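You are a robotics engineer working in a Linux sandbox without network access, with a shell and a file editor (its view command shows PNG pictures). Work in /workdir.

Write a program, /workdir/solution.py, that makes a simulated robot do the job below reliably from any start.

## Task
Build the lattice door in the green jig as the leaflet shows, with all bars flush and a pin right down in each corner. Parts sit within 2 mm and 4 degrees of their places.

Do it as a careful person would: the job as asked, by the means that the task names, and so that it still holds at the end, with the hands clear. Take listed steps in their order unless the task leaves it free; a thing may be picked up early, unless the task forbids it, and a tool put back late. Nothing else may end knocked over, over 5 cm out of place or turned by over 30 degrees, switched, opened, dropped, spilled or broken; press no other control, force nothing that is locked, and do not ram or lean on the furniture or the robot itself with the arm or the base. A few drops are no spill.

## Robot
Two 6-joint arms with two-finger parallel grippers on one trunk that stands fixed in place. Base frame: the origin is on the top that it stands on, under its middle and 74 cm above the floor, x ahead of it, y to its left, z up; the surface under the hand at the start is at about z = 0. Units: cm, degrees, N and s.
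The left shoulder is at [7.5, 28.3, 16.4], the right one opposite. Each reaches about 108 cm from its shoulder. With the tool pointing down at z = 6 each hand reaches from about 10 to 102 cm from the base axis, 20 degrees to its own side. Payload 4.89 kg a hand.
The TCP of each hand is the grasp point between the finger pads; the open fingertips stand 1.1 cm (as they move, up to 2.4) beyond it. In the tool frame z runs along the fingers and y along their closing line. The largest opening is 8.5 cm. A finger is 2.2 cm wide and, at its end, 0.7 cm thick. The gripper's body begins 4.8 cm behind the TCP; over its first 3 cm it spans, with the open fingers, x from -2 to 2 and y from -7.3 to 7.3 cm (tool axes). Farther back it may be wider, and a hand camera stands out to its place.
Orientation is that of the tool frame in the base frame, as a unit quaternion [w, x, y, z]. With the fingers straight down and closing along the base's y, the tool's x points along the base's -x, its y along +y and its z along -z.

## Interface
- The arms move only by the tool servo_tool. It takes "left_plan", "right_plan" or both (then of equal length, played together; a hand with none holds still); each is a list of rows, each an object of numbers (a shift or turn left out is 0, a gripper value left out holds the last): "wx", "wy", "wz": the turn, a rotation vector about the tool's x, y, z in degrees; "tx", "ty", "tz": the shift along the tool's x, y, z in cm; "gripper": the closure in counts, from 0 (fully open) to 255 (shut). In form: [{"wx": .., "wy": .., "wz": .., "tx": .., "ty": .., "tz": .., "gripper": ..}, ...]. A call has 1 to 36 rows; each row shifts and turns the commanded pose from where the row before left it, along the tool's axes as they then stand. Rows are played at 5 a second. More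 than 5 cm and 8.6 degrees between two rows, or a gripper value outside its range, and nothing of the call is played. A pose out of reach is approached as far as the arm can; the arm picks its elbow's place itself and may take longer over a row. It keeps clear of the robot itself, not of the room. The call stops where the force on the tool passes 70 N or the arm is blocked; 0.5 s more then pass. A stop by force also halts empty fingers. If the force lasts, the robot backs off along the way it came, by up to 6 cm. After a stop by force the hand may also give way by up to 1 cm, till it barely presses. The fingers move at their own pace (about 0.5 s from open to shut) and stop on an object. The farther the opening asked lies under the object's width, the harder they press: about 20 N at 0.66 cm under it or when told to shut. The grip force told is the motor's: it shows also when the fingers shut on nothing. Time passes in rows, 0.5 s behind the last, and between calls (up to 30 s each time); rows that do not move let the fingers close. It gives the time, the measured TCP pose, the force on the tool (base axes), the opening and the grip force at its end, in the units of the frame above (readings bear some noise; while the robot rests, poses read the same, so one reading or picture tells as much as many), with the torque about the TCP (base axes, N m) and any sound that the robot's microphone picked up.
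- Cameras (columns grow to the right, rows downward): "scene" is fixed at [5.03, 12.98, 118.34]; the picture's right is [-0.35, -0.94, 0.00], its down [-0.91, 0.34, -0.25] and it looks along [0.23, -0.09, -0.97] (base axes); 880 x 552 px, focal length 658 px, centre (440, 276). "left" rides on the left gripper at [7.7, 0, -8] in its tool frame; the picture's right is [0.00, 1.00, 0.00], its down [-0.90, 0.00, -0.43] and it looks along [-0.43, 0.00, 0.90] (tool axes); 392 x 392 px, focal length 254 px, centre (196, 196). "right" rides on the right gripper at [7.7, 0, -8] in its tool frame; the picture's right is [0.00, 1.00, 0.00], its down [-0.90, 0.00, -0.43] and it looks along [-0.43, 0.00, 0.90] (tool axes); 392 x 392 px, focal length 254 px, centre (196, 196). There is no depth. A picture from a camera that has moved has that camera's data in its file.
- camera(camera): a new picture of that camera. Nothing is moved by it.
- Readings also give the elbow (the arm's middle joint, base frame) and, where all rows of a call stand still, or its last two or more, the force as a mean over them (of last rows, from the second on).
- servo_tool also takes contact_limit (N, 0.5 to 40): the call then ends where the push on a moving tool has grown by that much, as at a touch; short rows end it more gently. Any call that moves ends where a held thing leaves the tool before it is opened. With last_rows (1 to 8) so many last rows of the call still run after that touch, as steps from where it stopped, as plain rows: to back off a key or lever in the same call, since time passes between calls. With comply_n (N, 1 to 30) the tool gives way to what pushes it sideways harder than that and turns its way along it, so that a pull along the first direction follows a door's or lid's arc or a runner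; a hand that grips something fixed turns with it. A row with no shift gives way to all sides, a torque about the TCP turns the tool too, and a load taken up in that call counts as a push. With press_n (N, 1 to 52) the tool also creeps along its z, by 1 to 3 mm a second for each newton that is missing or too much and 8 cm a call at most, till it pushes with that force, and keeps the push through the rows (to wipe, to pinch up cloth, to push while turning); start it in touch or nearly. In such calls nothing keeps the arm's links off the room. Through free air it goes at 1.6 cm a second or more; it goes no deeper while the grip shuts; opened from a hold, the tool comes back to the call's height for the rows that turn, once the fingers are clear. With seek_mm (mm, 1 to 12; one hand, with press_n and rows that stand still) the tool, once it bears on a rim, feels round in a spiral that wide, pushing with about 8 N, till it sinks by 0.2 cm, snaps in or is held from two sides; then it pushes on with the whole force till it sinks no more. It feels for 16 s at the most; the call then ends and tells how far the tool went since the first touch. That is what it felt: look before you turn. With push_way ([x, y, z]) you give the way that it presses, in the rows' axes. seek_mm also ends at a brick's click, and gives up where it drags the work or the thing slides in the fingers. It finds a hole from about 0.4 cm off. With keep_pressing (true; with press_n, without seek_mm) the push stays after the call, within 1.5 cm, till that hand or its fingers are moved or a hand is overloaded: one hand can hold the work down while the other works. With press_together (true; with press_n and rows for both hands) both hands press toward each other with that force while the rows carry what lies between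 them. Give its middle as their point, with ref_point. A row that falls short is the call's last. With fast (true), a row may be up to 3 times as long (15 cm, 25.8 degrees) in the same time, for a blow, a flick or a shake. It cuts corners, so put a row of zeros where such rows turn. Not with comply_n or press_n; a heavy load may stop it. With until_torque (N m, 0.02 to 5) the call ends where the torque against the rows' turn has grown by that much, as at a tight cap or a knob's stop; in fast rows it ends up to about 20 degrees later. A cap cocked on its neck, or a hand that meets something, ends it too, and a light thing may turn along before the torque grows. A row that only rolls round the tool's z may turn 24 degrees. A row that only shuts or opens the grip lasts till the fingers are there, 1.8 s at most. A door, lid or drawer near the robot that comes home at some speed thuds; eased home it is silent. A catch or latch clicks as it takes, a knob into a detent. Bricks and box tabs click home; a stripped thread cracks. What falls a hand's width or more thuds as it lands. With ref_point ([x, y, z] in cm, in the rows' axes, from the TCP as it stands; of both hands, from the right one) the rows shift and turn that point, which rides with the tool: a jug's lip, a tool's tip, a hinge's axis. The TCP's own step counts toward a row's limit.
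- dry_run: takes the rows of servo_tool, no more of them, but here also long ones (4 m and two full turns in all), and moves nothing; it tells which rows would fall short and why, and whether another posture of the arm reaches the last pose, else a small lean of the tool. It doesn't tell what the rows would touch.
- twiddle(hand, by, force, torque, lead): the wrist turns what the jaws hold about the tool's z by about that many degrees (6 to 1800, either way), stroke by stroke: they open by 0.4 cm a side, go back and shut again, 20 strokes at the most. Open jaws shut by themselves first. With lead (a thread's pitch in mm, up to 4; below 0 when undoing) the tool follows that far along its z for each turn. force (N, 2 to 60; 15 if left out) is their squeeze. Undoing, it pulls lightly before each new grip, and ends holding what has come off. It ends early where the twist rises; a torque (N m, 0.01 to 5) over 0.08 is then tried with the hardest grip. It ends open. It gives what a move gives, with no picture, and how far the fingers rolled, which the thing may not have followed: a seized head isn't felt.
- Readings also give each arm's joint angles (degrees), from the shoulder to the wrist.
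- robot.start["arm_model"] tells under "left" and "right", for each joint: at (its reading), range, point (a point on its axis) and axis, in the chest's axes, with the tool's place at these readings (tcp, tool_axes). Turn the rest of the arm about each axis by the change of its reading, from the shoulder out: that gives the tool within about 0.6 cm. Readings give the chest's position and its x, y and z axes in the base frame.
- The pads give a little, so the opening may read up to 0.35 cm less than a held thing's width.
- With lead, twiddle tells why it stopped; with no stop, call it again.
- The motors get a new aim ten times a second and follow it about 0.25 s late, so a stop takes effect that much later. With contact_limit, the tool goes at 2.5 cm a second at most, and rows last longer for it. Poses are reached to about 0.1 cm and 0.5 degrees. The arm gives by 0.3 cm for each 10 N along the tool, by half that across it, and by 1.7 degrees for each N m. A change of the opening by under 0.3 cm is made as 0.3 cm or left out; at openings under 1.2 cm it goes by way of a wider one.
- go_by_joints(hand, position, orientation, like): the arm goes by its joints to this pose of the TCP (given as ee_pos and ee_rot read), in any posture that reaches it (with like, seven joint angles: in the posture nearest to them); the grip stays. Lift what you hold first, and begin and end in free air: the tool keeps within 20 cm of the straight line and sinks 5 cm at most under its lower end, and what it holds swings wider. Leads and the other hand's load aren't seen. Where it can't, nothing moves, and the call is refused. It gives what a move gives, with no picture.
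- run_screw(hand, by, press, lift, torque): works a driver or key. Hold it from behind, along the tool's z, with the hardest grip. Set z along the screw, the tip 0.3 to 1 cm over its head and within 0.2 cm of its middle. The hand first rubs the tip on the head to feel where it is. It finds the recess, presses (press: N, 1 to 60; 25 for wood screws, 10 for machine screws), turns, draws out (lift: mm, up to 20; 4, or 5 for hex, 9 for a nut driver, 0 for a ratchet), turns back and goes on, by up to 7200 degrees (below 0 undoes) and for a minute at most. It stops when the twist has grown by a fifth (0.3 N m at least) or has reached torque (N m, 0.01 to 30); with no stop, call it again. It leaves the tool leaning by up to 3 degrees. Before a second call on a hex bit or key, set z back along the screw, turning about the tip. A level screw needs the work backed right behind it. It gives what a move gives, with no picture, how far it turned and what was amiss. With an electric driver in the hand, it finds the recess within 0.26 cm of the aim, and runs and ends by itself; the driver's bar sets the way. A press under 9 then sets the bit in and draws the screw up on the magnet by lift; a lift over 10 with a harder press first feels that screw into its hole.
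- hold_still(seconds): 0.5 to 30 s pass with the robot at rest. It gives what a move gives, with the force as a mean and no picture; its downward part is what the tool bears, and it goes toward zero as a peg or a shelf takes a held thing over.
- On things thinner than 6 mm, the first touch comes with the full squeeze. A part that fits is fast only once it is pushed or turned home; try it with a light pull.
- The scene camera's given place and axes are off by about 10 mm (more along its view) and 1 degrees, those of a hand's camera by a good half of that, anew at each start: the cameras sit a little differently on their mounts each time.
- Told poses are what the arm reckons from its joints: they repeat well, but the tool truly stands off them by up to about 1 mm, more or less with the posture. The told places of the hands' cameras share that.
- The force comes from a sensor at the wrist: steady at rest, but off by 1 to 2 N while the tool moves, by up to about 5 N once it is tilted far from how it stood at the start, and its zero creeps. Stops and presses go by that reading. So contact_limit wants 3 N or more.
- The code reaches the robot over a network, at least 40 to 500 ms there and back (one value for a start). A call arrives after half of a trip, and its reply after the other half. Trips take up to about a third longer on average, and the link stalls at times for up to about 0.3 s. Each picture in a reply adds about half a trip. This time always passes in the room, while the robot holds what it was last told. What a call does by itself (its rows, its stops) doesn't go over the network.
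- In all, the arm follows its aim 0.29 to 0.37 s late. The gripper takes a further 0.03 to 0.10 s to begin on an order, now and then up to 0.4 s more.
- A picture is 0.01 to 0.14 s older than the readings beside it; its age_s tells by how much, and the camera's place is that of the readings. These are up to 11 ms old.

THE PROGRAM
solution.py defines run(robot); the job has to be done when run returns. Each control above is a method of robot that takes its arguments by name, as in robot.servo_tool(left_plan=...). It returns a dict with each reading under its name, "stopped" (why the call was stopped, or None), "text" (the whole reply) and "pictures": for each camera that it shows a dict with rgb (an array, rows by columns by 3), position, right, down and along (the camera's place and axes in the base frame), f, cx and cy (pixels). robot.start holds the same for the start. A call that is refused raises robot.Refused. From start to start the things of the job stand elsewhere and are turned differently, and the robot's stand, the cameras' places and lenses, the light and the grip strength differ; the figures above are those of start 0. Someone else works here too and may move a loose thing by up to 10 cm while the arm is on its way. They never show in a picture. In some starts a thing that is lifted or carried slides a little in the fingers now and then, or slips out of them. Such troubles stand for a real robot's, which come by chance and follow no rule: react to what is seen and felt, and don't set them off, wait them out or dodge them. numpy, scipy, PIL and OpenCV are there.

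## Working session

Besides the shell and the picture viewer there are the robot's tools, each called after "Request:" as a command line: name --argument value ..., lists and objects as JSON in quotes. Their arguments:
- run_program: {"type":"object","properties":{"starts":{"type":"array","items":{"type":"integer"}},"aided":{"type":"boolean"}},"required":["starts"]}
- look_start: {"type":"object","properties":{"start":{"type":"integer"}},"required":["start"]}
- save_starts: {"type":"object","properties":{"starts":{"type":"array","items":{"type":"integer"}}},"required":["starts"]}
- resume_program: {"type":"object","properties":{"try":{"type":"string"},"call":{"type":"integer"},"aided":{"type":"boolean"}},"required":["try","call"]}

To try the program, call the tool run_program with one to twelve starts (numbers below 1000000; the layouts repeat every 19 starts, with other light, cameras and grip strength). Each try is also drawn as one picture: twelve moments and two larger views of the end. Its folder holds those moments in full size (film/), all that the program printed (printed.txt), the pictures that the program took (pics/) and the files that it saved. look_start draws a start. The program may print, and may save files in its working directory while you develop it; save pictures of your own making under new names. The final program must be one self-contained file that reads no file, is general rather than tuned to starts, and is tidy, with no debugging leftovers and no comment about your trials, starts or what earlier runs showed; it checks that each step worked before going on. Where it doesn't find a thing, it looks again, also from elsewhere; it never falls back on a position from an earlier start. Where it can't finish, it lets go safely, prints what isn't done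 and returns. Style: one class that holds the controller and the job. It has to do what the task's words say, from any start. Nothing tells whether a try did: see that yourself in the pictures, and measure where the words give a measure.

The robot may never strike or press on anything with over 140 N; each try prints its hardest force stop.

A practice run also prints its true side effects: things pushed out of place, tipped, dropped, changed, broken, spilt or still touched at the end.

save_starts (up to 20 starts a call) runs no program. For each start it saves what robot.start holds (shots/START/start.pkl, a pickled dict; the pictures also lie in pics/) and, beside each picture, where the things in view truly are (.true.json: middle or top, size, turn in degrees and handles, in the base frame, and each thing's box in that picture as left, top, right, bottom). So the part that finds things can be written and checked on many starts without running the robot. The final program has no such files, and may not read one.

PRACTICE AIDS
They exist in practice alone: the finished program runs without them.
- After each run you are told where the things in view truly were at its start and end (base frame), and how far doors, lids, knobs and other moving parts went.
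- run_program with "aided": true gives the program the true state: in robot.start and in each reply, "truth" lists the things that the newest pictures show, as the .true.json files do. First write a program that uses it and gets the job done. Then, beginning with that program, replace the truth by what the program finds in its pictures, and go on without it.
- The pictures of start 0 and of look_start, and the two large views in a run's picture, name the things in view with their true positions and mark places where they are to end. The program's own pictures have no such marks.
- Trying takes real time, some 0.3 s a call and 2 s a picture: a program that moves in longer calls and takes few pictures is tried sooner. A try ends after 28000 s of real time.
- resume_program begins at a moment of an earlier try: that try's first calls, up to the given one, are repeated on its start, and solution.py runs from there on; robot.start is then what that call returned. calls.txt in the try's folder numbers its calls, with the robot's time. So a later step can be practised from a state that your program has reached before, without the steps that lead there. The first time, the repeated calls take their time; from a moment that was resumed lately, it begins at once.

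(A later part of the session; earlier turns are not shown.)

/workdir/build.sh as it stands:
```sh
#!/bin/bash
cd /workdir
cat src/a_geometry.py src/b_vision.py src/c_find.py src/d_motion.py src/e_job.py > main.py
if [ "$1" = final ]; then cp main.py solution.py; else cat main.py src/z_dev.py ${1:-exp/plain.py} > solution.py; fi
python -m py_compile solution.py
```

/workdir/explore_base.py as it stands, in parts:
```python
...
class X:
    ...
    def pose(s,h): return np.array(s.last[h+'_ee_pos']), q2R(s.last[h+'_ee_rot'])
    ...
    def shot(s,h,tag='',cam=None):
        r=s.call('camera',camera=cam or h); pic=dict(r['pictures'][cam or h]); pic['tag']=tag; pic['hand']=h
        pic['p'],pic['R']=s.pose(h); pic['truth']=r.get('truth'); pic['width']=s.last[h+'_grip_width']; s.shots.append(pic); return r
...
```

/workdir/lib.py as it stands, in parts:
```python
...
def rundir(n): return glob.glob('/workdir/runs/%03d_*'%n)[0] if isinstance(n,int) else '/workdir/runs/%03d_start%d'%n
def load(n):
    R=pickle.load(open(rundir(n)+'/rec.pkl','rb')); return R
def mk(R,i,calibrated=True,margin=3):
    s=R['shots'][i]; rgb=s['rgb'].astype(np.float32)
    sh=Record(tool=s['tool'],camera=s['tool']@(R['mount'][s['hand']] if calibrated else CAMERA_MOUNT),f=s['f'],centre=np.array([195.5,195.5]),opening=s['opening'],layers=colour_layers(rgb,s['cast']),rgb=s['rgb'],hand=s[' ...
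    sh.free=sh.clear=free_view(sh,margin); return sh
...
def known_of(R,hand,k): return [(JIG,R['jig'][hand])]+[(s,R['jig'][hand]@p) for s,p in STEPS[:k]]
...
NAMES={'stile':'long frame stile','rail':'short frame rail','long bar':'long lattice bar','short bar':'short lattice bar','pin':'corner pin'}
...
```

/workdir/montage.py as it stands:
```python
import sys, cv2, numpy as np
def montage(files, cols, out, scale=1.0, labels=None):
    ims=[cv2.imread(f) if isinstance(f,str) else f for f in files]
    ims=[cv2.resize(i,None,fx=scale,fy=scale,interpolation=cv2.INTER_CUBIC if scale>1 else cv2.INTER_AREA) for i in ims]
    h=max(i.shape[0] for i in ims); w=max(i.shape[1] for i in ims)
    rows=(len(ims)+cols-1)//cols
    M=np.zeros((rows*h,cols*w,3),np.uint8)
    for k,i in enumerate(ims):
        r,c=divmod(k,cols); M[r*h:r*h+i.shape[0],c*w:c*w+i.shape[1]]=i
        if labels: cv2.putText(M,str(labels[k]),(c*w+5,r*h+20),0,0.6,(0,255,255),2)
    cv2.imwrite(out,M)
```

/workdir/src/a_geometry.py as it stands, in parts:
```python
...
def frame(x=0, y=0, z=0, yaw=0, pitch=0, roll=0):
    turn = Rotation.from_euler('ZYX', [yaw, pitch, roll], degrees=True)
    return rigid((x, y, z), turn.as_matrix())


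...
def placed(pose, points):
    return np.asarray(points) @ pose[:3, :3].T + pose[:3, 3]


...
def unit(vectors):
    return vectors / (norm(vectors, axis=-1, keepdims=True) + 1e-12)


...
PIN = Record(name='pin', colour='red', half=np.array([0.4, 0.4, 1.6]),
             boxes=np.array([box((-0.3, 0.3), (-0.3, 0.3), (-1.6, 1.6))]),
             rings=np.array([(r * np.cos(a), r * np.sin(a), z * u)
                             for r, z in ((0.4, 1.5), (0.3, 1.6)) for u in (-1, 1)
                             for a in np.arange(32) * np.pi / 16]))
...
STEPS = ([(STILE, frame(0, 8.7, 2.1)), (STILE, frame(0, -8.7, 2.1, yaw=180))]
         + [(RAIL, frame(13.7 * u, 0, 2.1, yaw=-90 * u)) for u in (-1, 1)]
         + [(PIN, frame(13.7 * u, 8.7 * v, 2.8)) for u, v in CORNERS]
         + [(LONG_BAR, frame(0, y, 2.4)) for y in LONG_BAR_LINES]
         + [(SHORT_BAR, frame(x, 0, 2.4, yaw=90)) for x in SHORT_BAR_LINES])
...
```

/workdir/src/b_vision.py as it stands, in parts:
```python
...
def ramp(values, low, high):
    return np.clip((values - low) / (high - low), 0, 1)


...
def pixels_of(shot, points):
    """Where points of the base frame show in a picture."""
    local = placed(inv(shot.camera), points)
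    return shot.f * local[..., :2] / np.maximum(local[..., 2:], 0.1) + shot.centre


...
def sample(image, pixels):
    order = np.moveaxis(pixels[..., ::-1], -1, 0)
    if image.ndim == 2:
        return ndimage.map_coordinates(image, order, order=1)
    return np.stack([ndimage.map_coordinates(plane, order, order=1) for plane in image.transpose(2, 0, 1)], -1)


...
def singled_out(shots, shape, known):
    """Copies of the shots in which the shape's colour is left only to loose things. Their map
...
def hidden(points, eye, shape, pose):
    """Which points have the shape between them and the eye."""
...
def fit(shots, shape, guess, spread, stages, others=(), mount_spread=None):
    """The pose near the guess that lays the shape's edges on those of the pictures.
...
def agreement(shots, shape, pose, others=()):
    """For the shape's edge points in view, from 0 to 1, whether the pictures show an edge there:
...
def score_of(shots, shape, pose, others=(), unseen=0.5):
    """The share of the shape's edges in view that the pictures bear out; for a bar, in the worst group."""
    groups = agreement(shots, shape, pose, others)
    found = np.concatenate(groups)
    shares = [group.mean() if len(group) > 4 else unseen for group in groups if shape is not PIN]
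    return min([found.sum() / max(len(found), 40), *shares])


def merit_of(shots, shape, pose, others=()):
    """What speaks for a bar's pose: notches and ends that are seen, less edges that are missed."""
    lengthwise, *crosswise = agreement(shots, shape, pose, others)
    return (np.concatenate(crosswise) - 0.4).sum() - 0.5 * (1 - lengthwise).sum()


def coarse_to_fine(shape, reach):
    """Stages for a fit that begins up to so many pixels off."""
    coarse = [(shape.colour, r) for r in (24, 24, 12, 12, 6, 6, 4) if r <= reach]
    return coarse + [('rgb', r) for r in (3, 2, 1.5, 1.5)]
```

```bash
cd /workdir && sed -n 261,500p src/e_job.py; cat src/z_dev.py; cat exp/plain.py
```

```text
            if these.any():
                costs[these] += obstruction(tools[these], width + FINGER_PLAY, shots, self.known())
        for tool in failed:
            costs += 8 * (norm(tools[:, :3] - tool[:3], axis=(1, 2)) < 2.5)
        best = np.argsort(costs)[:30]
        costs[best] += np.min([awkwardness(self.hand, end @ grasps[best], 3, self.leaflet)
                               for end in equal_places(shape, place)], axis=0).clip(0, 12) * [
            can_seat(shape, grasp) for grasp in grasps[best]]
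        for choice in sorted(best, key=costs.item)[:8]:
            if costs[choice] < 40 and self.can_reach(standoff(tools[choice]), tools[choice]):
                self.note('grasp', costs[choice], step_between(DOWN, grasps[choice]))
                return grasps[choice]
        self.note('no grasp', np.sort(costs)[:4])
        return None

    def close_on(self, tool, width):
        """Goes in to a grasp and shuts the fingers. Tells whether they hold something of this width."""
        start = self.here
        if self.move(tool @ frame(z=-2.2), tool, stride=1.1, contact_limit=6):
            self.note('at grasp', step_between(tool, self.here))
            self.play([grip(0)])
            if abs(self.opening[self.hand] - width) < 0.3:
                return True
            self.play([grip(max(width, self.opening[self.hand]) + FINGER_PLAY)])
        self.move(start, stride=2)
        return False

    def pick(self, shape, pose, shots, grasp):
        """Takes the part, after a last look at it. Tells whether it is in the hand."""
        width, known = width_in(shape, grasp), self.known()
        if not self.travel(standoff(pose @ grasp), width + FINGER_PLAY):
            return False
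        shot = self.shoot()
        spread = (0.1, 0.1, 0.03, 0.3, 0.3, 0.01) if shape is PIN else (0.2, 0.2, 0.02, 0.1, 0.1, 0.5)
        new = fit([*shots, shot], shape, pose, spread, coarse_to_fine(shape, 0), known)
        self.note('late look', step_between(pose, new), score_of([shot], shape, new, known, unseen=1))
        pose = new
        if score_of([shot], shape, pose, known, unseen=1) < 0.35 or not self.close_on(pose @ grasp, width):
            return False
        error = step_between(pose @ grasp, self.here) * (1, 0, 1, 0, 1, 0)
        self.load = Record(shape=shape, held=inv(grasp @ pose_of(error)), source=pose)
        self.taken.append((shape, pose))
        if slack(self.hand, raised(self.here, 3)[None])[0] < 0:
            self.move(self.here @ frame(z=-4), stride=2)
        return True

    def fetch(self, shape, lead, place):
        """Takes the part at or near a lead with the hand that suits it. Tells whether it is in the hand."""
        hands = sorted(BASES, key=lambda hand: norm(lead[:2, 3] - BASES[hand]) + 30 * (hand != self.hand))
        failed = []
        while hands and len(failed) < 4:
            self.work_with(hands[0])
            seen = self.examine_pin(lead) if shape is PIN else self.examine_bar(shape, lead)
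            if seen is None:
                return False
            lead, shots = seen
            grasp = self.choose_grasp(shape, lead, shots, self.jig[self.hand] @ place, failed)
            if grasp is None:
                hands.pop(0)
            elif self.pick(shape, lead, shots, grasp):
                return True
            else:
                failed.append(lead @ grasp)
        return False

    # ------------------------------------------------------------ holding a part

    def holds(self):
        """Whether the part is still in the hand. A lost one is forgotten."""
        if self.load and self.opening[self.hand] < width_in(self.load.shape, inv(self.load.held)) - 0.35:
            self.load = None
        return self.load is not None

    def measure_load(self):
        """Measures how the part sits in the fingers, where it may have slid."""
        shot, shape = self.shoot(), self.load.shape
        guess = shot.tool @ self.load.held
        if shape is PIN:
            self.note('pin in hand', step_between(np.eye(4), guess))
            return
        firm = fit([shot], shape, guess, (0.3, 0.1, 0.01, 0.1, 0.05, 0.5), coarse_to_fine(shape, 6))
        loose = fit([shot], shape, guess, (0.5, 0.1, 0.5, 0.1, 3, 0.5), coarse_to_fine(shape, 24))
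        merits = [merit_of([shot], shape, pose) for pose in (firm, loose)]
        pose = loose if merits[1] > merits[0] + 8 else firm
        turned = fit_any_face([shot], shape, pose, (0.1, 0.1, 0.05, 0.1, 0.1, 0.2), 0)
        self.note('in hand', step_between(guess, firm), step_between(guess, loose), np.round(merits, 1),
                  round(score_of([shot], shape, pose, unseen=1), 2), step_between(pose, turned)[3:].round(),
                  round(merit_of([shot], shape, turned), 1))
        if merit_of([shot], shape, turned) > max(merits) + 8 and abs(
                width_in(shape, inv(turned) @ shot.tool) - self.opening[self.hand]) < 0.35:
            pose = turned
        self.load.held = inv(shot.tool) @ pose

    def carry(self, ends):
        """Brings the held part over the handiest of these poses. Returns that one, or None if the part is lost."""
        shape, held = self.load.shape, self.load.held
        tools = ends @ inv(held)
        costs = awkwardness(self.hand, tools, self.opening[self.hand], self.leaflet)
        costs += np.abs(twist_of(self.hand, tools) - twist_of(self.hand, self.here)) / 100
        end, tool = ends[np.argmin(costs)], tools[np.argmin(costs)]
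        arrived = self.travel(raised(tool, TRAVEL_HEIGHT - lowest(tool[None], self.balls())[0]))
        if self.holds() and not arrived:
            raise RuntimeError(f'the {shape.name} could not be carried to its place')
        return end if self.holds() else None

    def hand_over(self):
        """Passes the held bar to the other hand, which takes it by a neighbouring face."""
        giver, taker, load = self.hand, OTHER[self.hand], self.load
        grasps, costs, widths = grasps_of(load.shape)
        own = inv(load.held)
        square = np.abs(grasps[:, 1:3, 2] @ unit(own[1:3, 2])) < 0.3
        apart = np.abs(grasps[:, 0, 3] - own[0, 3]) - 2.4 * abs(own[0, 2]) > 4.5
        choices = np.flatnonzero(square & apart & (np.abs(grasps[:, 0, 2]) < 0.1))
        poses = np.array([meeting_pose(giver, own, grasp) for grasp in grasps[choices]])
        costs = (costs[choices] + awkwardness(giver, poses @ own, 3, self.leaflet)
                 + awkwardness(taker, poses @ grasps[choices], 3, self.leaflet))
        grasp, width = grasps[choices][costs.argmin()], widths[choices][costs.argmin()]
        self.note('hand over', costs.min(), step_between(DOWN, own), step_between(DOWN, grasp))
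        self.travel(poses[costs.argmin()] @ own)
        if not self.holds():
            return
        self.measure_load()
        pose = self.here @ load.held
        self.hand, self.load = taker, None
        passed = self.travel(standoff(pose @ grasp, 5), width + 2) and self.close_on(pose @ grasp, width)
        if passed:
            load.held, self.hand = inv(self.here) @ pose, giver
            self.play([grip(self.opening[giver] + 2)])
            self.move(self.here @ frame(z=-6), stride=2)
        self.work_with(taker if passed else giver)
        self.load = load

    def let_go(self):
        """Opens the fingers, draws them off the part and shuts them over it."""
        load, self.load = self.load, None
        top = placed(self.here @ load.held, corners_of(np.outer(load.shape.half, (-1, 1))))[:, 2].max()
        rise = top + 0.6 - lowest(self.here[None], hand_balls(0)[:4])[0]
        self.play([grip(self.opening[self.hand] + FINGER_PLAY), *self.rows_through([raised(self.here, rise)], 1.2)])

    def set_down(self):
        """Lays the held part down gently: a bar where it was found, a pin in the middle of the jig."""
        shape, source = self.load.shape, self.load.source
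        if shape is PIN:
            ends = [frame(0, 0, 1.6, yaw, 90, 0) @ frame(yaw=spin)
                    for yaw in range(0, 360, 30) for spin in (0, 180)]
            ends = self.jig[self.hand] @ np.r_[ends, equal_places(PIN, frame(z=2.8))]
        else:
            ends = np.array([frame(*source[:2, 3], shape.half[1 if roll % 180 else 2], yaw_of(source) + turn, roll=roll)
                             for roll, turn in product((0, 90, 180, 270), (0, 180))])
        end = self.carry(ends)
        if end is not None:
            self.move(raised(end, -0.1) @ inv(self.load.held), stride=0.4, contact_limit=4)
            self.let_go()

    # ------------------------------------------------------------ seating a part

    def insert(self, end):
        """Lowers the held part into its place, feeling round where it catches. Returns how far it stays short."""
        shape, held = self.load.shape, self.load.held
        goal = end @ inv(held)
        spare = max(0, FRAME_TOP + 0.15 - lowest(goal[None], hand_balls(0))[0]) if shape is PIN else 0
        entry = FRAME_TOP - (end[2, 3] - shape.half[2])
        heights = np.r_[np.linspace(self.here[2, 3] - goal[2, 3], entry + 0.4, 3), np.linspace(entry, spare - 0.1, 6)]
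        self.play(rows_for(self.here, [raised(goal, height) for height in heights]), contact_limit=7)
        self.note('down', step_between(end, self.here @ held), spare)
        for radius in (0.12, 0.2, 0.3):
            short = self.here[2, 3] - goal[2, 3]
            if not spare + (0.5 if shape is PIN else 0.12) < short < entry + 0.6 or not self.holds():
                break
            if shape is PIN:
                self.play([{}] * 4, press_n=10, seek_mm=3 + 10 * radius, push_way=(-self.here[2, :3]).tolist())
            else:
                self.press(rows_for(goal, [end @ offset @ inv(held) for offset in wiggle(radius, 2 * radius, 2)]), 7)
            self.note('wiggled', step_between(end, self.here @ held))
        return self.here[2, 3] - goal[2, 3] - spare

    def is_seated(self, shape, place):
        """Presses on the part, and tells whether its top is as low as it has to be."""
        top = placed(place, (0, 0, shape.half[2]))
        self.play([grip(0)])
        height = self.touch(top, 10) - self.table[self.hand] - top[2]
        self.note('top', height)
        return abs(height) < 0.14

    def seat(self, shape, place):
        """Puts the held part into its place. Returns the spots to search if it did not get there."""
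        for _ in range(5):
            target = self.jig[self.hand] @ place
            if not can_seat(shape, inv(self.load.held)):
                if shape is PIN:
                    break
                self.hand_over()
            elif (end := self.carry(equal_places(shape, target))) is not None:
                self.measure_load()
                if can_seat(shape, inv(self.load.held)) and self.insert(end) < 0.7 and self.holds():
                    self.let_go()
                    return [] if self.is_seated(shape, target) else [target[:3, 3]]
            if not self.holds():
                return [self.here[:3, 3]]
        self.set_down()
        return [self.here[:3, 3], target[:3, 3]]

    def install(self, shape, place):
        """Finds a part of this shape and seats it in its place in the jig."""
        self.fresh_surveys = 0
        for _ in range(14):
            lead = self.next_lead(shape)
            if lead is None:
                break
            if self.fetch(shape, lead, place):
                spots = self.seat(shape, place)
                if not spots:
                    self.built.append((shape, place))
                    return
                for spot in spots:
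                    self.search_near(shape, spot)
        raise RuntimeError(f'no {shape.name} could be found and seated')

    def prepare(self):
        plans = {f'{hand}_plan': rows_for(self.tool[hand], wound(np.linspace(
            unwound(hand, self.tool[hand]), unwound(hand, PARKING[hand]), 21)[1:])) for hand in BASES}
        self.take_in(self.robot.servo_tool(**plans))
        for hand in ('right', 'left'):
            self.work_with(hand)
            self.calibrate()
            self.survey()


# ======== development harness
import pickle, json, os, time, traceback
np.set_printoptions(precision=3, suppress=True, linewidth=200)
SHAPES = {s.name: s for s in (JIG, STILE, RAIL, LONG_BAR, SHORT_BAR, PIN)}

class Pk(pickle.Pickler):
    def persistent_id(s, o):
        if isinstance(o, Record):
            for k, v in SHAPES.items():
                if o is v: return k
class Unpk(pickle.Unpickler):
    def persistent_load(s, k): return SHAPES[k]

class Spy:
    def __init__(s, robot):
        s.r = robot; s.start = robot.start; s.Refused = robot.Refused; s.n = 0; s.log = []; s.t0 = time.time()
    def __getattr__(s, name):
        def call(**k):
            s.n += 1
            try: r = getattr(s.r, name)(**k)
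            except Exception as e:
                print('  #%d %s REFUSED %s' % (s.n, name, e)); raise
            h = 'left' if 'left_plan' in k or k.get('hand') == 'left' or k.get('camera') == 'left' else 'right'
            ex = [a for a in r['text'].split('\n') if a and not a.startswith(('time_s', 'left_', 'right_', 'chest', 'left joints', 'right joints'))]
            opts = {a: b for a, b in k.items() if not a.endswith('_plan') and a != 'push_way'}
            if 'left_ee_pos' in r and name != 'dry_run':
                print('  #%d %s[%d] %s t=%.0f p=%s F=%s T=%s w=%s/%s %s %s' % (s.n, h[0], len(k.get(h + '_plan', [])), opts or '', r['time_s'], r[h + '_ee_pos'], r.get(h + '_mean force') or r[h + '_force'], r[h + '_ft_torque'], r[h + '_grip_width'], r[h + '_finger_force'], ('STOPPED ' + r['stopped'][:90]) if r['stopped'] else '', ' / '.join(a for a in ex if not a.startswith(('stopped in', 'stops so far')))[:200]))
            elif name == 'dry_run': print('  #%d dry %s' % (s.n, r['text'][:260].replace('\n', ' / ')))
            s.log.append((name, k, {a: b for a, b in r.items()}))
            return r
        return call

class Dev(LatticeDoor):
    shots = []; base = 0
    def shoot(s):
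        hand = s.hand; shot = super().shoot(); shot.n = s.robot.n
        pic = s.robot.log[-1][2]['pictures'][hand]
        s.shots.append(dict(n=shot.n, hand=hand, tool=shot.tool, camera=shot.camera, opening=shot.opening, f=shot.f, rgb=pic['rgb'], cast=s.cast[hand], truth=s.robot.log[-1][2].get('truth'), k=len(s.built), load=s.load and (s.load.shape.name, s.load.held)))
        shot.raw = pic['rgb']
        print('  #%d shot %d' % (shot.n, len(s.shots) - 1))
        return shot
    def snapshot(s, tag):
        st = {k: v for k, v in s.__dict__.items() if k not in ('robot',)}
        st['surveys'] = [Record(**{k: v for k, v in x.__dict__.items() if k not in ('layers', 'free', 'clear')}) for x in s.surveys]
        with open('state_%d.pkl' % (s.robot.n + s.base), 'wb') as f: Pk(f).dump(st)
        print('== %s at call %d (real %.0f s, cpu %.0f s)' % (tag, s.robot.n + s.base, time.time() - s.robot.t0, time.process_time()))
    def restore(s, path):
        s.__dict__.update(Unpk(open(path, 'rb')).load()); s.take_in(s.robot.start)
        s.base = int(path.split('_')[-1][:-4])
        for x in s.surveys: x.layers = colour_layers(x.raw.astype(np.float32), s.cast[x.hand]); x.free = x.clear = free_view(x, 3)

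def run(robot):
    import sys, io
    out = sys.stdout; log = open('log.txt', 'w'); sys.stdout = log
    spy = Spy(robot); job = Dev(spy)
    try:
        experiment(job)
    except Exception:
        print(traceback.format_exc())
    finally:
        pickle.dump(dict(shots=job.shots, built=[(a.name, b) for a, b in job.built], mount=job.mount, jig=job.jig, leaflet=job.leaflet), open('rec.pkl', 'wb'))
        print('real', time.time() - spy.t0, 'calls', spy.n)
        sys.stdout = out; log.close(); print('built', len(job.built), open('log.txt').read().strip().split('\n')[-3:])

def experiment(job):
    job.prepare()
    job.snapshot('prepared')
    for shape, place in STEPS:
        job.install(shape, place)
        job.snapshot('done ' + shape.name)
    job.travel(PARKING[job.hand], WIDE_OPEN)
    print('ALL DONE')
```

```bash
cd /workdir && cat lib.py stub.py t3.py f3.py; cat lg.sh ev.sh seg.sh
```

```text
import pickle,time,glob,sys
exec(open('/workdir/main.py').read().replace('def run(robot)','def run_(robot)'))
from montage import montage
np.set_printoptions(precision=3,suppress=True,linewidth=190)
def rundir(n): return glob.glob('/workdir/runs/%03d_*'%n)[0] if isinstance(n,int) else '/workdir/runs/%03d_start%d'%n
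def load(n):
    R=pickle.load(open(rundir(n)+'/rec.pkl','rb')); return R
def mk(R,i,calibrated=True,margin=3):
    s=R['shots'][i]; rgb=s['rgb'].astype(np.float32)
    sh=Record(tool=s['tool'],camera=s['tool']@(R['mount'][s['hand']] if calibrated else CAMERA_MOUNT),f=s['f'],centre=np.array([195.5,195.5]),opening=s['opening'],layers=colour_layers(rgb,s['cast']),rgb=s['rgb'],hand=s['hand'])
    sh.free=sh.clear=free_view(sh,margin); return sh
def show(R,idx,cols=5,scale=0.7,out='view/m.png'):
    montage([R['shots'][i]['rgb'][:,:,::-1].copy() for i in idx],cols,out,scale,list(idx))
def overlay(sh,shape,pose,others=(),sc=2):
    im=cv2.resize(sh.rgb[:,:,::-1],None,fx=sc,fy=sc,interpolation=cv2.INTER_CUBIC)
    _,_,px,n=visible_edges(sh,shape,pose,False,others); off,con=nearest_edges(sh.layers['rgb'],px,n,1.5); a=ramp(con,5,12)*ramp(-np.abs(off),-1.2,-0.6)
    for p,g in zip(px,a): cv2.circle(im,tuple(((p+.5)*sc-.5).round().astype(int).tolist()),1,(0,255,0) if g>.5 else (255,0,255),-1)
    return im
def six(p): return step_between(np.eye(4),p)
def known_of(R,hand,k): return [(JIG,R['jig'][hand])]+[(s,R['jig'][hand]@p) for s,p in STEPS[:k]]
def fl(found): return [(round(float(a),2),*p[:2,3].round(1).tolist(),int(round(yaw_of(p)))) for a,p in found]
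NAMES={'stile':'long frame stile','rail':'short frame rail','long bar':'long lattice bar','short bar':'short lattice bar','pin':'corner pin'}
SH={s.name:s for s in (STILE,RAIL,LONG_BAR,SHORT_BAR,PIN)}
def truth_near(s,name,p):
    c=[t for t in s['truth'] or [] if t['name']==NAMES[name]]
    return min(c,key=lambda t:norm(np.array(t.get('centre') or t.get('middle'))-p)) if c else None
exec(open('lib.py').read())
class Stub:
    class Refused(Exception): pass
    def __init__(s):
        s.tool={h:PARKING[h].copy() for h in BASES}; s.w={h:8.53 for h in BASES}; s.block={h:0 for h in BASES}; s.start=s.reply(); s.verbose=True
    def reply(s):
        r={'stopped':None,'text':'ok'}
        for h in BASES:
            x,y,z,w=Rotation.from_matrix(s.tool[h][:3,:3]).as_quat()
            r[h+'_ee_pos']=s.tool[h][:3,3].tolist(); r[h+'_ee_rot']=[w,x,y,z]; r[h+'_grip_width']=s.w[h]; r[h+'_force']=[0,0,9]
        return r
    def servo_tool(s,**k):
        for h in BASES:
            rows=k.get(h+'_plan',[])
            assert len(rows)<=36
            for r in rows:
                v=np.array([r.get(n,0) for n in ('tx','ty','tz','wx','wy','wz')],float)
                assert norm(v[:3])<=5 and norm(v[3:])<=8.6,v
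                s.tool[h]=s.tool[h]@pose_of(v)
                if 'gripper' in r: s.w[h]=max(8.53*(1-r['gripper']/255),s.block[h])
            if rows and s.verbose: print('  ',h,len(rows),unwound(h,s.tool[h]).round(1),round(s.w[h],2),{a:b for a,b in k.items() if 'plan' not in a})
        return s.reply()
    def dry_run(s,**k): return {'text':'ok'}
def job_for(R,k,hand):
    st=Stub(); j=LatticeDoor(st); j.jig=R['jig']; j.mount=R['mount']; j.leaflet=R['leaflet']; j.table={'left':0,'right':0}; j.built=list(STEPS[:k]); j.hand=hand
    return j,st
def replay(j,R,idx):
    q=list(idx)
    def look(*a,**k): return mk(R,q.pop(0))
    j.look=look; j.shoot=lambda:look()
exec(open('stub.py').read())
R=load((10,1))
j,st=job_for(R,0,'left'); replay(j,R,[23]); t=time.time()
pose,shots=j.examine_bar(STILE,frame(36.4,38.4,0.9,-4)); print(time.time()-t); t=time.time()
g=j.choose_grasp(STILE,pose,shots,j.jig['left']@STEPS[0][1],[]); print(time.time()-t)
j,st=job_for(R,1,'left'); replay(j,R,[42,43]); t=time.time()
pose,shots=j.examine_bar(STILE,frame(25.8,14.6,0.9,132)); print(time.time()-t); t=time.time()
g=j.choose_grasp(STILE,pose,shots,j.jig['left']@STEPS[1][1],[]); print(time.time()-t)
j,st=job_for(R,0,'left'); print('drop view'); print(fl(find_parts(singled_out([mk(R,25)],STILE,j.known()),STILE,(31,25),24)))
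R=load((10,0))
for idx,lead,k in (([37,38],(26.3,-24.8),4),([42,43],(24,-15.6),4),([51,52],(49.7,-8.3),4),([41,46],(43.7,-3.7),4)):
    j,st=job_for(R,k,'right'); replay(j,R,idx+idx[1:]); t=time.time()
    r=j.examine_pin(frame(*lead,1.6)); print(time.time()-t); t=time.time()
    if r: g=j.choose_grasp(PIN,*r,j.jig['right']@STEPS[k][1],[]); print(time.time()-t)
print('hand over')
for shape,place in (STEPS[0],STEPS[2],STEPS[8],STEPS[11]):
  for roll in (90,180,270):
    j,st=job_for(R,0,'left'); st.verbose=roll==90 and shape is SHORT_BAR
    pose=frame(35,35,shape.half[1 if roll%180 else 2],10,roll=roll); sh=mk(R,14)
    sh.layers['red']*=0; sh.layers['wood']*=0
    g=j.choose_grasp(shape,pose,[sh],j.jig['left']@place,[]); j.travel(pose@g); st.w['left']=j.opening['left']=width_in(shape,g)
    j.load=Record(shape=shape,held=inv(g),source=pose); j.measure_load=lambda:None
    def close_on(tool,width): j.move(tool); st.w[j.hand]=j.opening[j.hand]=width; return True
    j.close_on=close_on
    for _ in range(4):
        if not can_seat(shape,inv(j.load.held)): j.hand_over()
    print(shape.name,roll,can_seat(shape,inv(j.load.held)))
j.set_down()
exec(open('lib.py').read())
def steps(shot,shape,pose):
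    lines=placed(pose,shape.probes); px=pixels_of(shot,lines)
    facing=(unit(shot.camera[:3,3]-lines[:,12])*(shape.probe_normals@pose[:3,:3].T)).sum(1)
    keep=(facing>0.3)&(sample(shot.free,px).min(1)>0.5)
    c=sample(shot.layers['rgb'],px[keep])
    if not keep.any(): return np.zeros((0,3))
    st=norm(c[:,3:]-c[:,:-3],axis=2).max(1); lev=c[:,:3].mean((1,2))
    return np.c_[st,lev,facing[keep]]
rows={}
for st in (0,1,2,4,5,7,8,11,12,14,16):
    R=load((11,st))
    for i,s in enumerate(R['shots']):
        if i<22: continue
        sh=None
        for t in s['truth'] or []:
            n=[k for k,v in NAMES.items() if v==t['name']]
            if not n or n[0]=='pin' or t['tilt']!=0: continue
            shape=SH[n[0]]; pose=frame(*t['centre'],t['yaw'])
            if s['load'] is None and t['centre'][2]>1: continue
            if s['load'] is not None and (t['centre'][2]<5 or norm(t['centre']-s['tool'][:3,3])>8): continue
            sh=sh or mk(R,i)
            px=pixels_of(sh,pose[:3,3])
            if s['load'] is None and norm(px-196)>40: continue
            pose=fit([sh],shape,pose,(.2,.2,.003,.01,.01,1),coarse_to_fine(shape,0))
            for roll in (0,90,180,270):
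                if shape.colour=='red' and roll%180: continue
                key=(n[0],'hand' if s['load'] else 'table',roll)
                r=steps(sh,shape,pose@frame(roll=roll)); r=r[r[:,2]>0.6]
                rows.setdefault(key,[]).append(r)
            if shape.colour=='red':
                r=steps(sh,shape,pose@frame(yaw=180)); rows.setdefault((n[0],'hand' if s['load'] else 'table',999),[]).append(r[r[:,2]>0.6])
for k in sorted(rows):
    r=np.concatenate(rows[k])
    if len(r): print(k,len(rows[k]),len(r),'rel',np.percentile(r[:,0]/(r[:,1]+20),[2,10,25,50,75,90,98]).round(2),'abs',np.percentile(r[:,0],[2,10,50,90,98]).round())
#!/bin/bash
# lg.sh RUN START : condensed log
grep -v '^  #' runs/$1_start$2/log.txt | cut -c1-${3:-170}
#!/bin/bash
# notable events
grep -n 'STOPPED\|out of reach\|REFUSED\|no grasp\|hand over\|propped\|Error\|^==' runs/$1_start$2/log.txt | sed 's/F=\[[^]]*\] T=\[[^]]*\]//' | cut -c1-${3:-230}
#!/bin/bash
sed -n "$3,$4p" runs/$1_start$2/log.txt | sed 's/ T=\[[^]]*\]//; s/STOPPED stopped in \(row [0-9]*\)[^:]*: the force on the tool changed.*/TOUCH \1/' | cut -c1-${5:-175}
```

```bash
cd /workdir && cat r1.py r2.py r3.py exp/reach.py | cut -c1-260; ls runs runs/012*; ./ev.sh 011 14 | tail -20
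```

```text
exec(open('lib.py').read())
import re,collections
D=sum([pickle.load(open(f,'rb')) for f in glob.glob('runs/012_*/reach.pkl')],[])
S=[]
cnt=collections.Counter()
for op,tools,text in D:
    m=re.search(r'\(row (\d+): ([^;]*);',text)
    k=int(m[1])-1 if m else len(tools); why=m[2] if m else 'ok'
    cnt[(why,k<6)]+=1
    S.append((op,tools,k,why))
print(cnt)
for why in set(s[3] for s in S)-{'ok'}:
  for op in (8.53,1.5):
    b=[s[1][s[2]] for s in S if s[3]==why and 6<s[2] and s[0]==op]
    if b: print(why,op,len(b),np.percentile(slack('right',np.array(b)),[0,5,25,50,75,95,100]).round(1), np.percentile(room('right',np.array(b),hand_balls(op),frame(100,0)),[0,5,25,50,75,95,100]).round(1))
pickle.dump(S,open('reach_S.pkl','wb'))
exec(open('lib.py').read())
from scipy.optimize import least_squares
S=pickle.load(open('reach_S.pkl','rb'))
B=[(s[0],s[1][s[2]-1],s[1][s[2]]) for s in S if s[3]!='ok' and s[2]>6]
op=np.array([b[0] for b in B]); T=np.array([(b[1]+b[2])/2 for b in B])
def armframe(T):
    r,h=wrist_of('right',T)
    F=np.array([inv(frame(6,-42,16.4,a)) for a in h]); L=F@T   # x ahead, y toward the shoulder's offset
    f=L[:,:3,2]; W=L[:,:3,3]-24.2*f
    link=10*unit(np.c_[-f[:,2],0*h,f[:,0]]); P4=W-link
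    d=np.hypot(P4[:,0],P4[:,2]); a=np.arctan2(P4[:,2],P4[:,0])+np.arccos(np.clip((42.5**2+d*d-39.2**2)/(2*42.5*d),-1,1))
    E=42.5*np.c_[np.cos(a),0*a,np.sin(a)]
    return L,W,P4,E,d,np.degrees(a)
L,W,P4,E,d,a=armframe(T)
sl=slack('right',T)
cam=carried(L,np.array([[7.7,0,-8.]]))[:,0]; tcp=L[:,:3,3]
if __name__=='__main__':
    import matplotlib; 
exec(open('r2.py').read().split("if __name__")[0])
keep=sl<8
L,W,P4,E,d,a,op,sl=[v[keep] for v in (L,W,P4,E,d,a,op,sl)]
def hb(o,p):
    side, tip = o / 2, tip_length(o)
    pairs = [(0.9, side + 0.3, tip - 0.2, 0.2), (-0.9, side + 0.3, tip - 0.2, 0.2), (0, side + 1.2, -3, p[0]),
             (0, max(side + 1.3, 3.8), -6.5, p[1]), (8, 1, -9.5, p[2])]
    trunk = [(0, 0, z, r) for z,r in zip((-11, -15, -19, -24),(p[3],4.3,4.3,4.3))]
    return np.array([(x, u * y, z, radius) for x, y, z, radius in pairs for u in (-1, 1)] + trunk)
def terms(p):
    y0,dmin,rs,rb,hb_=p[:5]
    out=np.zeros((len(L),3)); 
    for o in (8.53,1.5):
        m=op==o; b=hb(o,p[5:] if len(p)>5 else (1.6,2,2.3,4.3)); pts=carried(L[m],b)
        out[m,0]=(norm(pts-(0,y0,0),axis=-1)-b[:,3]-rs).min(1)
        out[m,1]=(gap_to_rod(pts,(0,0,-16),(0,0,hb_),0)-b[:,3]-rb).min(1)
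    out[:,2]=d-dmin
    return out
def res(p): return terms(p).min(1)
for p0 in (np.array([13.4,15.2,9,9,0.]),np.array([13.4,15.2,9,9,0.,1.6,2,2.3,4.3])):
    r=least_squares(res,p0,loss='soft_l1',f_scale=0.4); p=r.x; print(p.round(2),r.cost); t=terms(p)
    e=res(p); print(np.percentile(e,[0,1,5,25,50,75,95,99,100]).round(2))
    for k in range(t.shape[1]):
        m=t.argmin(1)==k
        if m.any(): print(k,m.sum(),np.percentile(e[m],[0,5,50,95,100]).round(1), 'min of term',t[:,k].min().round(1))
cam=carried(L,np.array([[7.7,0,-8.]]))[:,0]; tcp=L[:,:3,3]
for i in np.argsort(-e)[:8]: print(e[i].round(1),t[i].round(1),op[i],'tcp',tcp[i].round(1),'cam',cam[i].round(1),'W',W[i].round(1),'P4',P4[i][[0,2]].round(1),'a',a[i].round())

def experiment(job):
    import re
    plans = {f'{hand}_plan': rows_for(job.tool[hand], wound(np.linspace(
        unwound(hand, job.tool[hand]), unwound(hand, PARKING[hand]), 21)[1:])) for hand in BASES}
    job.take_in(job.robot.servo_tool(**plans))
    rng = np.random.default_rng(int(abs(job.robot.start['left_ee_pos'][0]) * 100))
    data = []
    for opening in (8.53, 1.5):
        job.travel(frame(45, -42, 25) @ DOWN, opening)
        for n in range(330):
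            az = rng.uniform(-50, 85); r = rng.uniform(6, 14); z = rng.choice([rng.uniform(2.5, 6), rng.uniform(4, 22)])
            out = np.array([np.cos(np.radians(az)), np.sin(np.radians(az)), 0])
            lean = rng.uniform(0, 52); ld = np.radians(az + rng.normal(0, 70))
            R = Rotation.from_rotvec(lean * np.array([-np.sin(ld), np.cos(ld), 0]), degrees=True).as_matrix()
            far = rigid(np.r_[BASES['right'], z] + (r + 27) * out, R)
            hd = wrist_of('right', far @ DOWN)[1]
            far = far @ frame(yaw=hd - 20 + rng.uniform(-135, 145)) @ DOWN
            first = list(wound(np.linspace(unwound('right', job.here), unwound('right', far), 7)[1:]))
            tools = first + [frame(*(-k * out)) @ far for k in range(1, 28)]
            text = job.robot.r.dry_run(right_plan=rows_for(job.here, tools))['text']
            data.append((opening, np.array(tools), text))
    pickle.dump(data, open('reach.pkl', 'wb'))
runs:
002_start0
003_start0
004_start0
005_start0
005_start19
006_start0
007_start0
008_start0
009_start0
010_start0
010_start1
010_start2
010_start3
011_start0
011_start1
011_start11
011_start12
011_start14
011_start16
011_start2
011_start4
011_start5
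011_start7
011_start8
011_start9
012_start14
012_start16
013_start2

runs/012_start14:
calls.txt
film
film.png
log.txt
pics
printed.txt
reach.pkl
rec.pkl
solution.py

runs/012_start16:
calls.txt
film
film.png
log.txt
pics
printed.txt
reach.pkl
rec.pkl
solution.py
59:== prepared at call 54 (real 246 s, cpu 6 s)
83:== done stile at call 68 (real 353 s, cpu 13 s)
99:  #78 l[9] {'contact_limit': 7} t=154 p=[43.7, -15.07, 4.21]  w=2.61/40.8 STOPPED stopped in row 9 (left hand): the force on the tool changed by as much as was asked; the c 
108:== done stile at call 83 (real 435 s, cpu 16 s)
132:== done rail at call 97 (real 540 s, cpu 22 s)
156:== done rail at call 112 (real 658 s, cpu 24 s)
175:  #125 r[11]  t=258 p=[18.6, -43.4, 4.64]  w=0.76/41.2  right hand out of reach, approached as far as the arm can: row 1 (row 1: the arm would meet the robot's body; short by 1.1 cm and 0.0 degrees)
189:    raise RuntimeError(f'the {shape.name} could not be carried to its place')
190:RuntimeError: the pin could not be carried to its place
```

```bash
cd /workdir && ./seg.sh 011 5 1 135 200 | tail -90
```

```text
  #44 l[5]  t=73 p=[35.71, -15.4, 4.8] F=[0.0, 0.4, 0.2] w=0.0/29.9  
  #45 l[1] {'contact_limit': 6} t=74 p=[35.67, -15.38, 3.77] F=[0.5, -0.2, 0.5] w=0.0/30.1  
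  #46 l[5] {'press_n': 6} t=76 p=[35.69, -15.38, 3.56] F=[-0.51, 0.84, 4.95] w=0.0/30.1  
    left table -0.020006267469695915 [ 34.985 -14.997  -0.      0.      0.002  90.043] 0.9124360797530805 [-0.056  0.11   0.406  0.888  0.185  0.008]
  #47 l[15]  t=81 p=[46.87, 30.06, 27.35] F=[0.1, 0.8, 1.2] w=8.51/0.1  
  #48 shot 19
  #49 l[7]  t=84 p=[28.8, 13.59, 27.64] F=[0.7, 0.7, -0.2] w=8.51/0.0  
  #50 shot 20
  #51 l[7]  t=87 p=[30.67, 38.38, 27.81] F=[0.2, 0.3, 1.2] w=8.51/0.2  
  #52 shot 21
  #53 l[6]  t=90 p=[40.67, 58.61, 27.76] F=[-0.5, 0.2, 1.9] w=8.51/0.0  
  #54 shot 22
    leaflet [ 59.247 -11.442   0.      0.      0.      6.   ]
== prepared at call 54 (real 230 s, cpu 6 s)
    leads [(0.9, 40.4, 35.0, 2), (0.9, 28.4, 9.0, 6), (0.32, 37.0, -42.4, -4), (0.32, 40.6, -37.4, 0)]
  #55 l[7]  t=97 p=[42.37, 35.07, 17.41] F=[0.1, 0.7, 0.8] w=8.51/0.0  
  #56 shot 23
    leads [(0.89, 40.4, 35.0, 2)]
    seen [  40.596   35.037    0.9     -0.015   -0.001 -177.851] 0.8834482693625975
  #57 dry every row is in reach
    grasp 0.3056336937591689 [  -0.     -0.     -1.68   -0.     -0.   -180.  ]
  #58 l[3]  t=101 p=[40.65, 35.12, 7.26] F=[0.4, -0.4, 0.5] w=3.25/0.0  
  #59 shot 24
    late look [-0.003 -0.009  0.005  0.002  0.031  0.032] 0.8330439693676546
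  #60 l[5] {'contact_limit': 6} t=104 p=[40.56, 35.08, 2.53] F=[0.1, 0.2, 0.3] w=3.25/0.1  
    at grasp [ 0.037  0.035  0.054 -0.007  0.251  0.004]
  #61 l[1]  t=106 p=[40.55, 35.07, 2.55] F=[-0.19, 0.08, 0.69] w=2.6/37.0  
  #62 l[17]  t=110 p=[26.2, -14.94, 8.16] F=[0.3, 0.6, -0.7] w=2.6/37.1  
  #63 shot 25
    in hand [ 0.006  0.036  0.001 -0.001 -0.001  0.146] [ 0.02   0.035  0.032 -0.001 -0.064  0.131] [ 9.9 13. ] 0.6 [-0. -0. -0.] 12.4
  #64 l[9] {'contact_limit': 7} t=115 p=[26.36, -14.94, 3.83] F=[0.5, -0.2, -0.2] w=2.6/36.6 TOUCH row 9
    down [ 0.038 -0.031  0.085  0.24  -0.557  0.102] 0
  #65 l[3]  t=116 p=[26.33, -14.93, 6.3] F=[0.3, 0.1, -0.7] w=3.33/0.0  
  #66 l[1]  t=118 p=[26.33, -14.93, 6.31] F=[0.17, 0.12, -0.68] w=0.0/27.8  
  #67 l[1] {'contact_limit': 10} t=119 p=[26.34, -14.95, 5.62] F=[0.4, 0.3, 0.4] w=0.0/27.8  
  #68 l[5] {'press_n': 10} t=121 p=[26.38, -14.97, 5.34] F=[0.37, 1.82, 8.6] w=0.0/26.8  
    top -0.021163869906308364
== done stile at call 68 (real 330 s, cpu 13 s)
  #69 l[15]  t=125 p=[30.28, 9.23, 17.25] F=[0.2, 0.0, 1.0] w=8.51/0.0  
  #70 shot 26
    leads [(0.89, 28.4, 9.2, 6)]
    seen [28.361  9.163  0.904 -0.002  0.01   5.57 ] 0.9517836900552114
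  #71 dry every row is in reach
    grasp 0.634282819019327 [ 0.    0.   -1.68  0.    0.    0.  ]
  #72 l[3]  t=129 p=[28.37, 9.24, 7.18] F=[0.2, 0.1, 0.0] w=3.25/0.0  
  #73 shot 27
    late look [-0.008  0.006  0.001 -0.001  0.009 -0.01 ] 0.8298519021843114
  #74 l[5] {'contact_limit': 6} t=132 p=[28.37, 9.24, 2.62] F=[0.2, -0.2, 0.4] w=3.25/0.0  
    at grasp [-0.023  0.07  -0.035 -0.242  0.198 -0.056]
  #75 l[1]  t=133 p=[28.37, 9.25, 2.63] F=[0.04, 0.11, 0.92] w=2.6/36.6  
  #76 l[15]  t=137 p=[43.55, -15.13, 8.06] F=[0.0, 0.4, -0.5] w=2.6/36.8  
  #77 shot 28
    in hand [ 0.003 -0.03  -0.    -0.002 -0.001  0.132] [ 0.013 -0.029 -0.003 -0.003 -0.387  0.088] [10.6 11.6] 0.68 [-0. -0.  0.] 10.5
  #78 l[9] {'contact_limit': 7} t=141 p=[43.71, -15.01, 3.8] F=[-0.3, -0.5, 1.8] w=2.6/36.6  
    down [-0.003 -0.003 -0.025  0.08   0.045  0.17 ] 0
  #79 l[3]  t=143 p=[43.71, -14.98, 5.88] F=[0.3, 0.0, -0.3] w=3.33/0.0  
  #80 l[1]  t=144 p=[43.72, -14.99, 5.89] F=[0.2, 0.11, -0.09] w=0.0/26.9  
  #81 l[1] {'contact_limit': 10} t=145 p=[43.7, -15.01, 5.65] F=[0.1, -0.1, 0.0] w=0.0/27.3  
  #82 l[5] {'press_n': 10} t=147 p=[43.71, -14.99, 5.34] F=[-1.73, 2.44, 8.51] w=0.0/26.6  
    top -0.0197730828291256
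== done stile at call 82 (real 395 s, cpu 16 s)
    leads [(0.95, 45.2, -37.4, 0), (0.94, 41.6, -42.6, -4)]
  #83 l[20]  t=156 p=[50.83, 32.99, 57.69] F=[0.2, 0.1, -0.1] w=8.51/0.1  
  #84 r[12]  t=160 p=[47.59, -37.36, 12.66] F=[-1.5, 0.0, -0.3] w=8.47/0.0  
  #85 shot 29
    leads [(0.98, 45.2, -37.2, 0), (0.92, 41.6, -42.6, -4)]
    seen [ 45.208 -37.194   0.895   0.006   0.001 179.898] 0.9629629629629629
  #86 dry every row is in reach
    grasp 0.12315805108874202 [  -0.     -0.     -1.68   -0.     -0.   -180.  ]
  #87 r[3]  t=163 p=[45.12, -37.23, 7.13] F=[-0.3, -0.1, 0.5] w=3.36/0.0  
  #88 shot 30
    late look [ 0.001 -0.    -0.004  0.    -0.003 -0.006] 0.01776731963192876
  #89 r[4]  t=166 p=[47.61, -37.17, 12.71] F=[-1.4, 0.3, -0.9] w=8.51/0.0  
  #90 shot 31
    leads [(0.92, 41.6, -42.6, -4), (0.8, 35.6, -36.2, 0), (0.2, 23.8, -34.2, -16), (0.16, 23.6, -38.2, 16)]
    seen [ 41.554 -42.636   0.897  -0.016  -0.001  -3.518] 0.9393939393939394
  #91 dry every row is in reach
    grasp 1.9464322435899555 [  -0.     -0.     -1.68   -0.     -0.   -180.  ]
  #92 r[24]  t=173 p=[41.63, -42.62, 7.11] F=[-0.2, -0.3, -0.6] w=3.33/0.2  
  #93 shot 32
    late look [ 0.018  0.03   0.009 -0.008 -0.006 -0.001] 0.7889968336227982
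  #94 r[5] {'contact_limit': 6} t=177 p=[41.55, -42.61, 2.66] F=[-0.1, -0.2, -0.5] w=3.33/0.1  
    at grasp [-0.024  0.005 -0.074  0.256  0.1   -0.197]
  #95 r[1]  t=178 p=[41.55, -42.61, 2.67] F=[-0.08, 0.06, 0.47] w=2.6/36.7  
  #96 r[26]  t=184 p=[35.04, -28.81, 7.98] F=[0.3, -0.8, -0.7] w=2.6/36.5  
  #97 shot 33
    in hand [ 0.006  0.029  0.001 -0.    -0.     0.024] [0.006 0.029 0.007 0.    0.045 0.022] [13.9 14. ] 0.79 [ 0. -0. -0.] 13.9
  #98 r[9] {'contact_limit': 7} t=188 p=[35.06, -28.69, 3.87] F=[-1.3, 0.1, 5.5] w=2.6/37.0  
    down [-0.009 -0.038  0.005 -0.351 -0.016  0.134] 0
  #99 r[3]  t=190 p=[35.05, -28.66, 5.87] F=[-0.1, -0.4, -0.8] w=3.33/0.1  
```

```bash
cd /workdir && python - <<'EOF'
import re
p='src/b_vision.py'; s=open(p).read()
old=s[s.index('def merit_of('):s.index('def coarse_to_fine(')]
new='''def cuts_seen(shot, shape, pose, others):
    """How much a picture speaks for a bar's notches and laps being where the pose has them."""
    eye, lines = shot.camera[:3, 3], placed(pose, shape.probes)
    pixels = pixels_of(shot, lines)
    facing = (unit(eye - lines[:, 12]) * (shape.probe_normals @ pose[:3, :3].T)).sum(1)
    keep = (facing > 0.3) & (sample(shot.free, pixels).min(1) > 0.5)
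    for other in others:
        keep[keep] = ~hidden(lines[keep, 0], eye, *other)
    colours = sample(shot.layers['rgb'], pixels[keep])
    steps = norm(colours[:, 3:] - colours[:, :-3], axis=2).max(1) / (colours[:, :3].mean((1, 2)) + 20)
    return 0.2 * facing[keep] ** 3 @ (ramp(steps, 0.15, 0.45) - 0.5)


def merit_of(shots, shape, pose, others=()):
    """What speaks for a bar's pose: its cuts, and the share of its lengthwise edges that are seen."""
    lengthwise = agreement(shots, shape, pose, others)[0]
    return sum(cuts_seen(shot, shape, pose, others) for shot in shots) + 3 * lengthwise.sum() / max(len(lengthwise), 20)


'''
s=s.replace(old,new); open(p,'w').write(s)
EOF
./build.sh; cat > f4.py <<'EOF'
exec(open('lib.py').read())
# table views: all hypotheses
def hyps(shots,shape,guess,spread,reach,others=(),on_table=False):
    out=[]
    for roll, turn in product((0, 90, 180, 270), (0, 180)):
        start = guess @ frame(yaw=turn, roll=roll)
        if on_table: start[2, 3] = shape.half[1 if roll % 180 else 2]
        ts = np.abs(np.kron(np.eye(2), frame(roll=roll)[:3, :3])) @ spread
        p=fit(shots, shape, start, ts, coarse_to_fine(shape, reach), others)
        L=agreement(shots,shape,p,others)[0]
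        out.append((roll,turn,sum(cuts_seen(s,shape,p,others) for s in shots),L.sum()/max(len(L),20),score_of(shots,shape,p,others)))
    return out
res=[]
for st in map(int,sys.argv[1:]):
    R=load((11,st)); log=open(rundir((11,st))+'/log.txt').read().split('\n')
    for i,s in enumerate(R['shots']):
        if i<22 or s['load'] or s['opening']<8 or s['k']>14: continue
        shape=STEPS[s['k']][0]
        if shape is PIN: continue
        ts=[t for t in s['truth'] or [] if t['name']==NAMES[shape.name] and t['centre'][2]<1.35]
        if not ts: continue
        sh=mk(R,i); t=min(ts,key=lambda t:norm(pixels_of(sh,np.array(t['centre']))-196))
        if norm(pixels_of(sh,np.array(t['centre']))-196)>60 or sh.camera[2,3]>31: continue
        kn=known_of(R,s['hand'],s['k']); shots=singled_out([sh],shape,kn)
        h=hyps(shots,shape,frame(*t['centre'],t['yaw']),(1,1,0.003,0.1,0.1,2),6,kn,True)
        res.append((st,i,shape.name,t['tilt'],h))
pickle.dump(res,open('f4_%s.pkl'%sys.argv[1],'wb'))
EOF
(python f4.py 0 1 2 4 5 7 & python f4.py 8 9 11 12 14 16; wait); python - <<'EOF'
import pickle,numpy as np
np.set_printoptions(precision=2,suppress=True,linewidth=200)
res=pickle.load(open('f4_0.pkl','rb'))+pickle.load(open('f4_8.pkl','rb'))
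print(len(res))
for name in ('stile','rail','long bar','short bar'):
    M=[]
    for st,i,n,tilt,h in res:
        if n!=name: continue
        h=np.array(h); m=h[:,2]+3*h[:,3]
        if tilt!=0: print(st,i,n,tilt,m,h[:,4]); continue
        good=[0] if 'bar' not in name else [0,1]
        if 'bar' not in name: good=[int(np.argmax(m[:2]))]
        M.append((m[good].max()-np.delete(m,good).max(),st,i,h[good[0],2],h[good[0],3],h[good[0],4]))
    M=np.array(sorted(M)); print(name,len(M)); print(M[:4]); print(np.percentile(M[:,[0,3,4,5]],[0,10,50,100],axis=0).T)
EOF
```

```text
122
0 28 stile 90 [0.5  0.21 2.35 3.23 1.83 1.83 5.01 2.18] [0.27 0.06 0.54 1.   0.04 0.05 1.   0.37]
stile 23
[[ 0.93 14.   26.    0.74  0.97  0.92]
 [ 0.98  4.   26.    0.92  0.97  0.87]
 [ 0.98 11.   26.    0.8   0.98  0.85]
 [ 0.99 16.   26.    0.78  0.97  0.94]]
[[0.93 0.98 1.16 1.96]
 [0.74 0.8  1.   1.79]
 [0.89 0.95 0.98 1.  ]
 [0.81 0.85 0.9  0.96]]
rail 19
[[ 0.2  14.   29.    0.86  0.86  0.86]
 [ 0.84  8.   32.    0.86  0.95  0.95]
 [ 0.89 14.   32.    0.86  0.93  0.93]
 [ 1.13  0.   35.    0.86  0.94  0.94]]
[[0.2  0.88 1.36 1.71]
 [0.84 0.85 0.86 0.86]
 [0.86 0.92 0.97 1.  ]
 [0.81 0.82 0.94 0.97]]
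long bar 21
[[ 0.81 11.   55.    1.33  1.    0.97]
 [ 0.87 11.   61.    1.42  1.    0.87]
 [ 0.95 11.   58.    1.17  1.    1.  ]
 [ 1.1  16.   96.    1.5   1.    0.78]]
[[0.81 0.95 1.28 1.37]
 [1.17 1.42 1.77 1.8 ]
 [1.   1.   1.   1.  ]
 [0.78 0.81 0.9  1.  ]]
short bar 58
[[  0.32  11.    68.    -0.11   0.93   0.67]
 [  0.43   1.    65.     0.1    0.85   0.81]
 [  0.45   2.    75.     0.01   0.91   0.91]
 [  0.5   16.   111.     0.13   0.94   0.93]]
[[ 0.32  0.57  0.68  0.92]
 [-0.11  0.    0.    0.13]
 [ 0.76  0.85  1.    1.  ]
 [ 0.64  0.78  1.    1.  ]]
```

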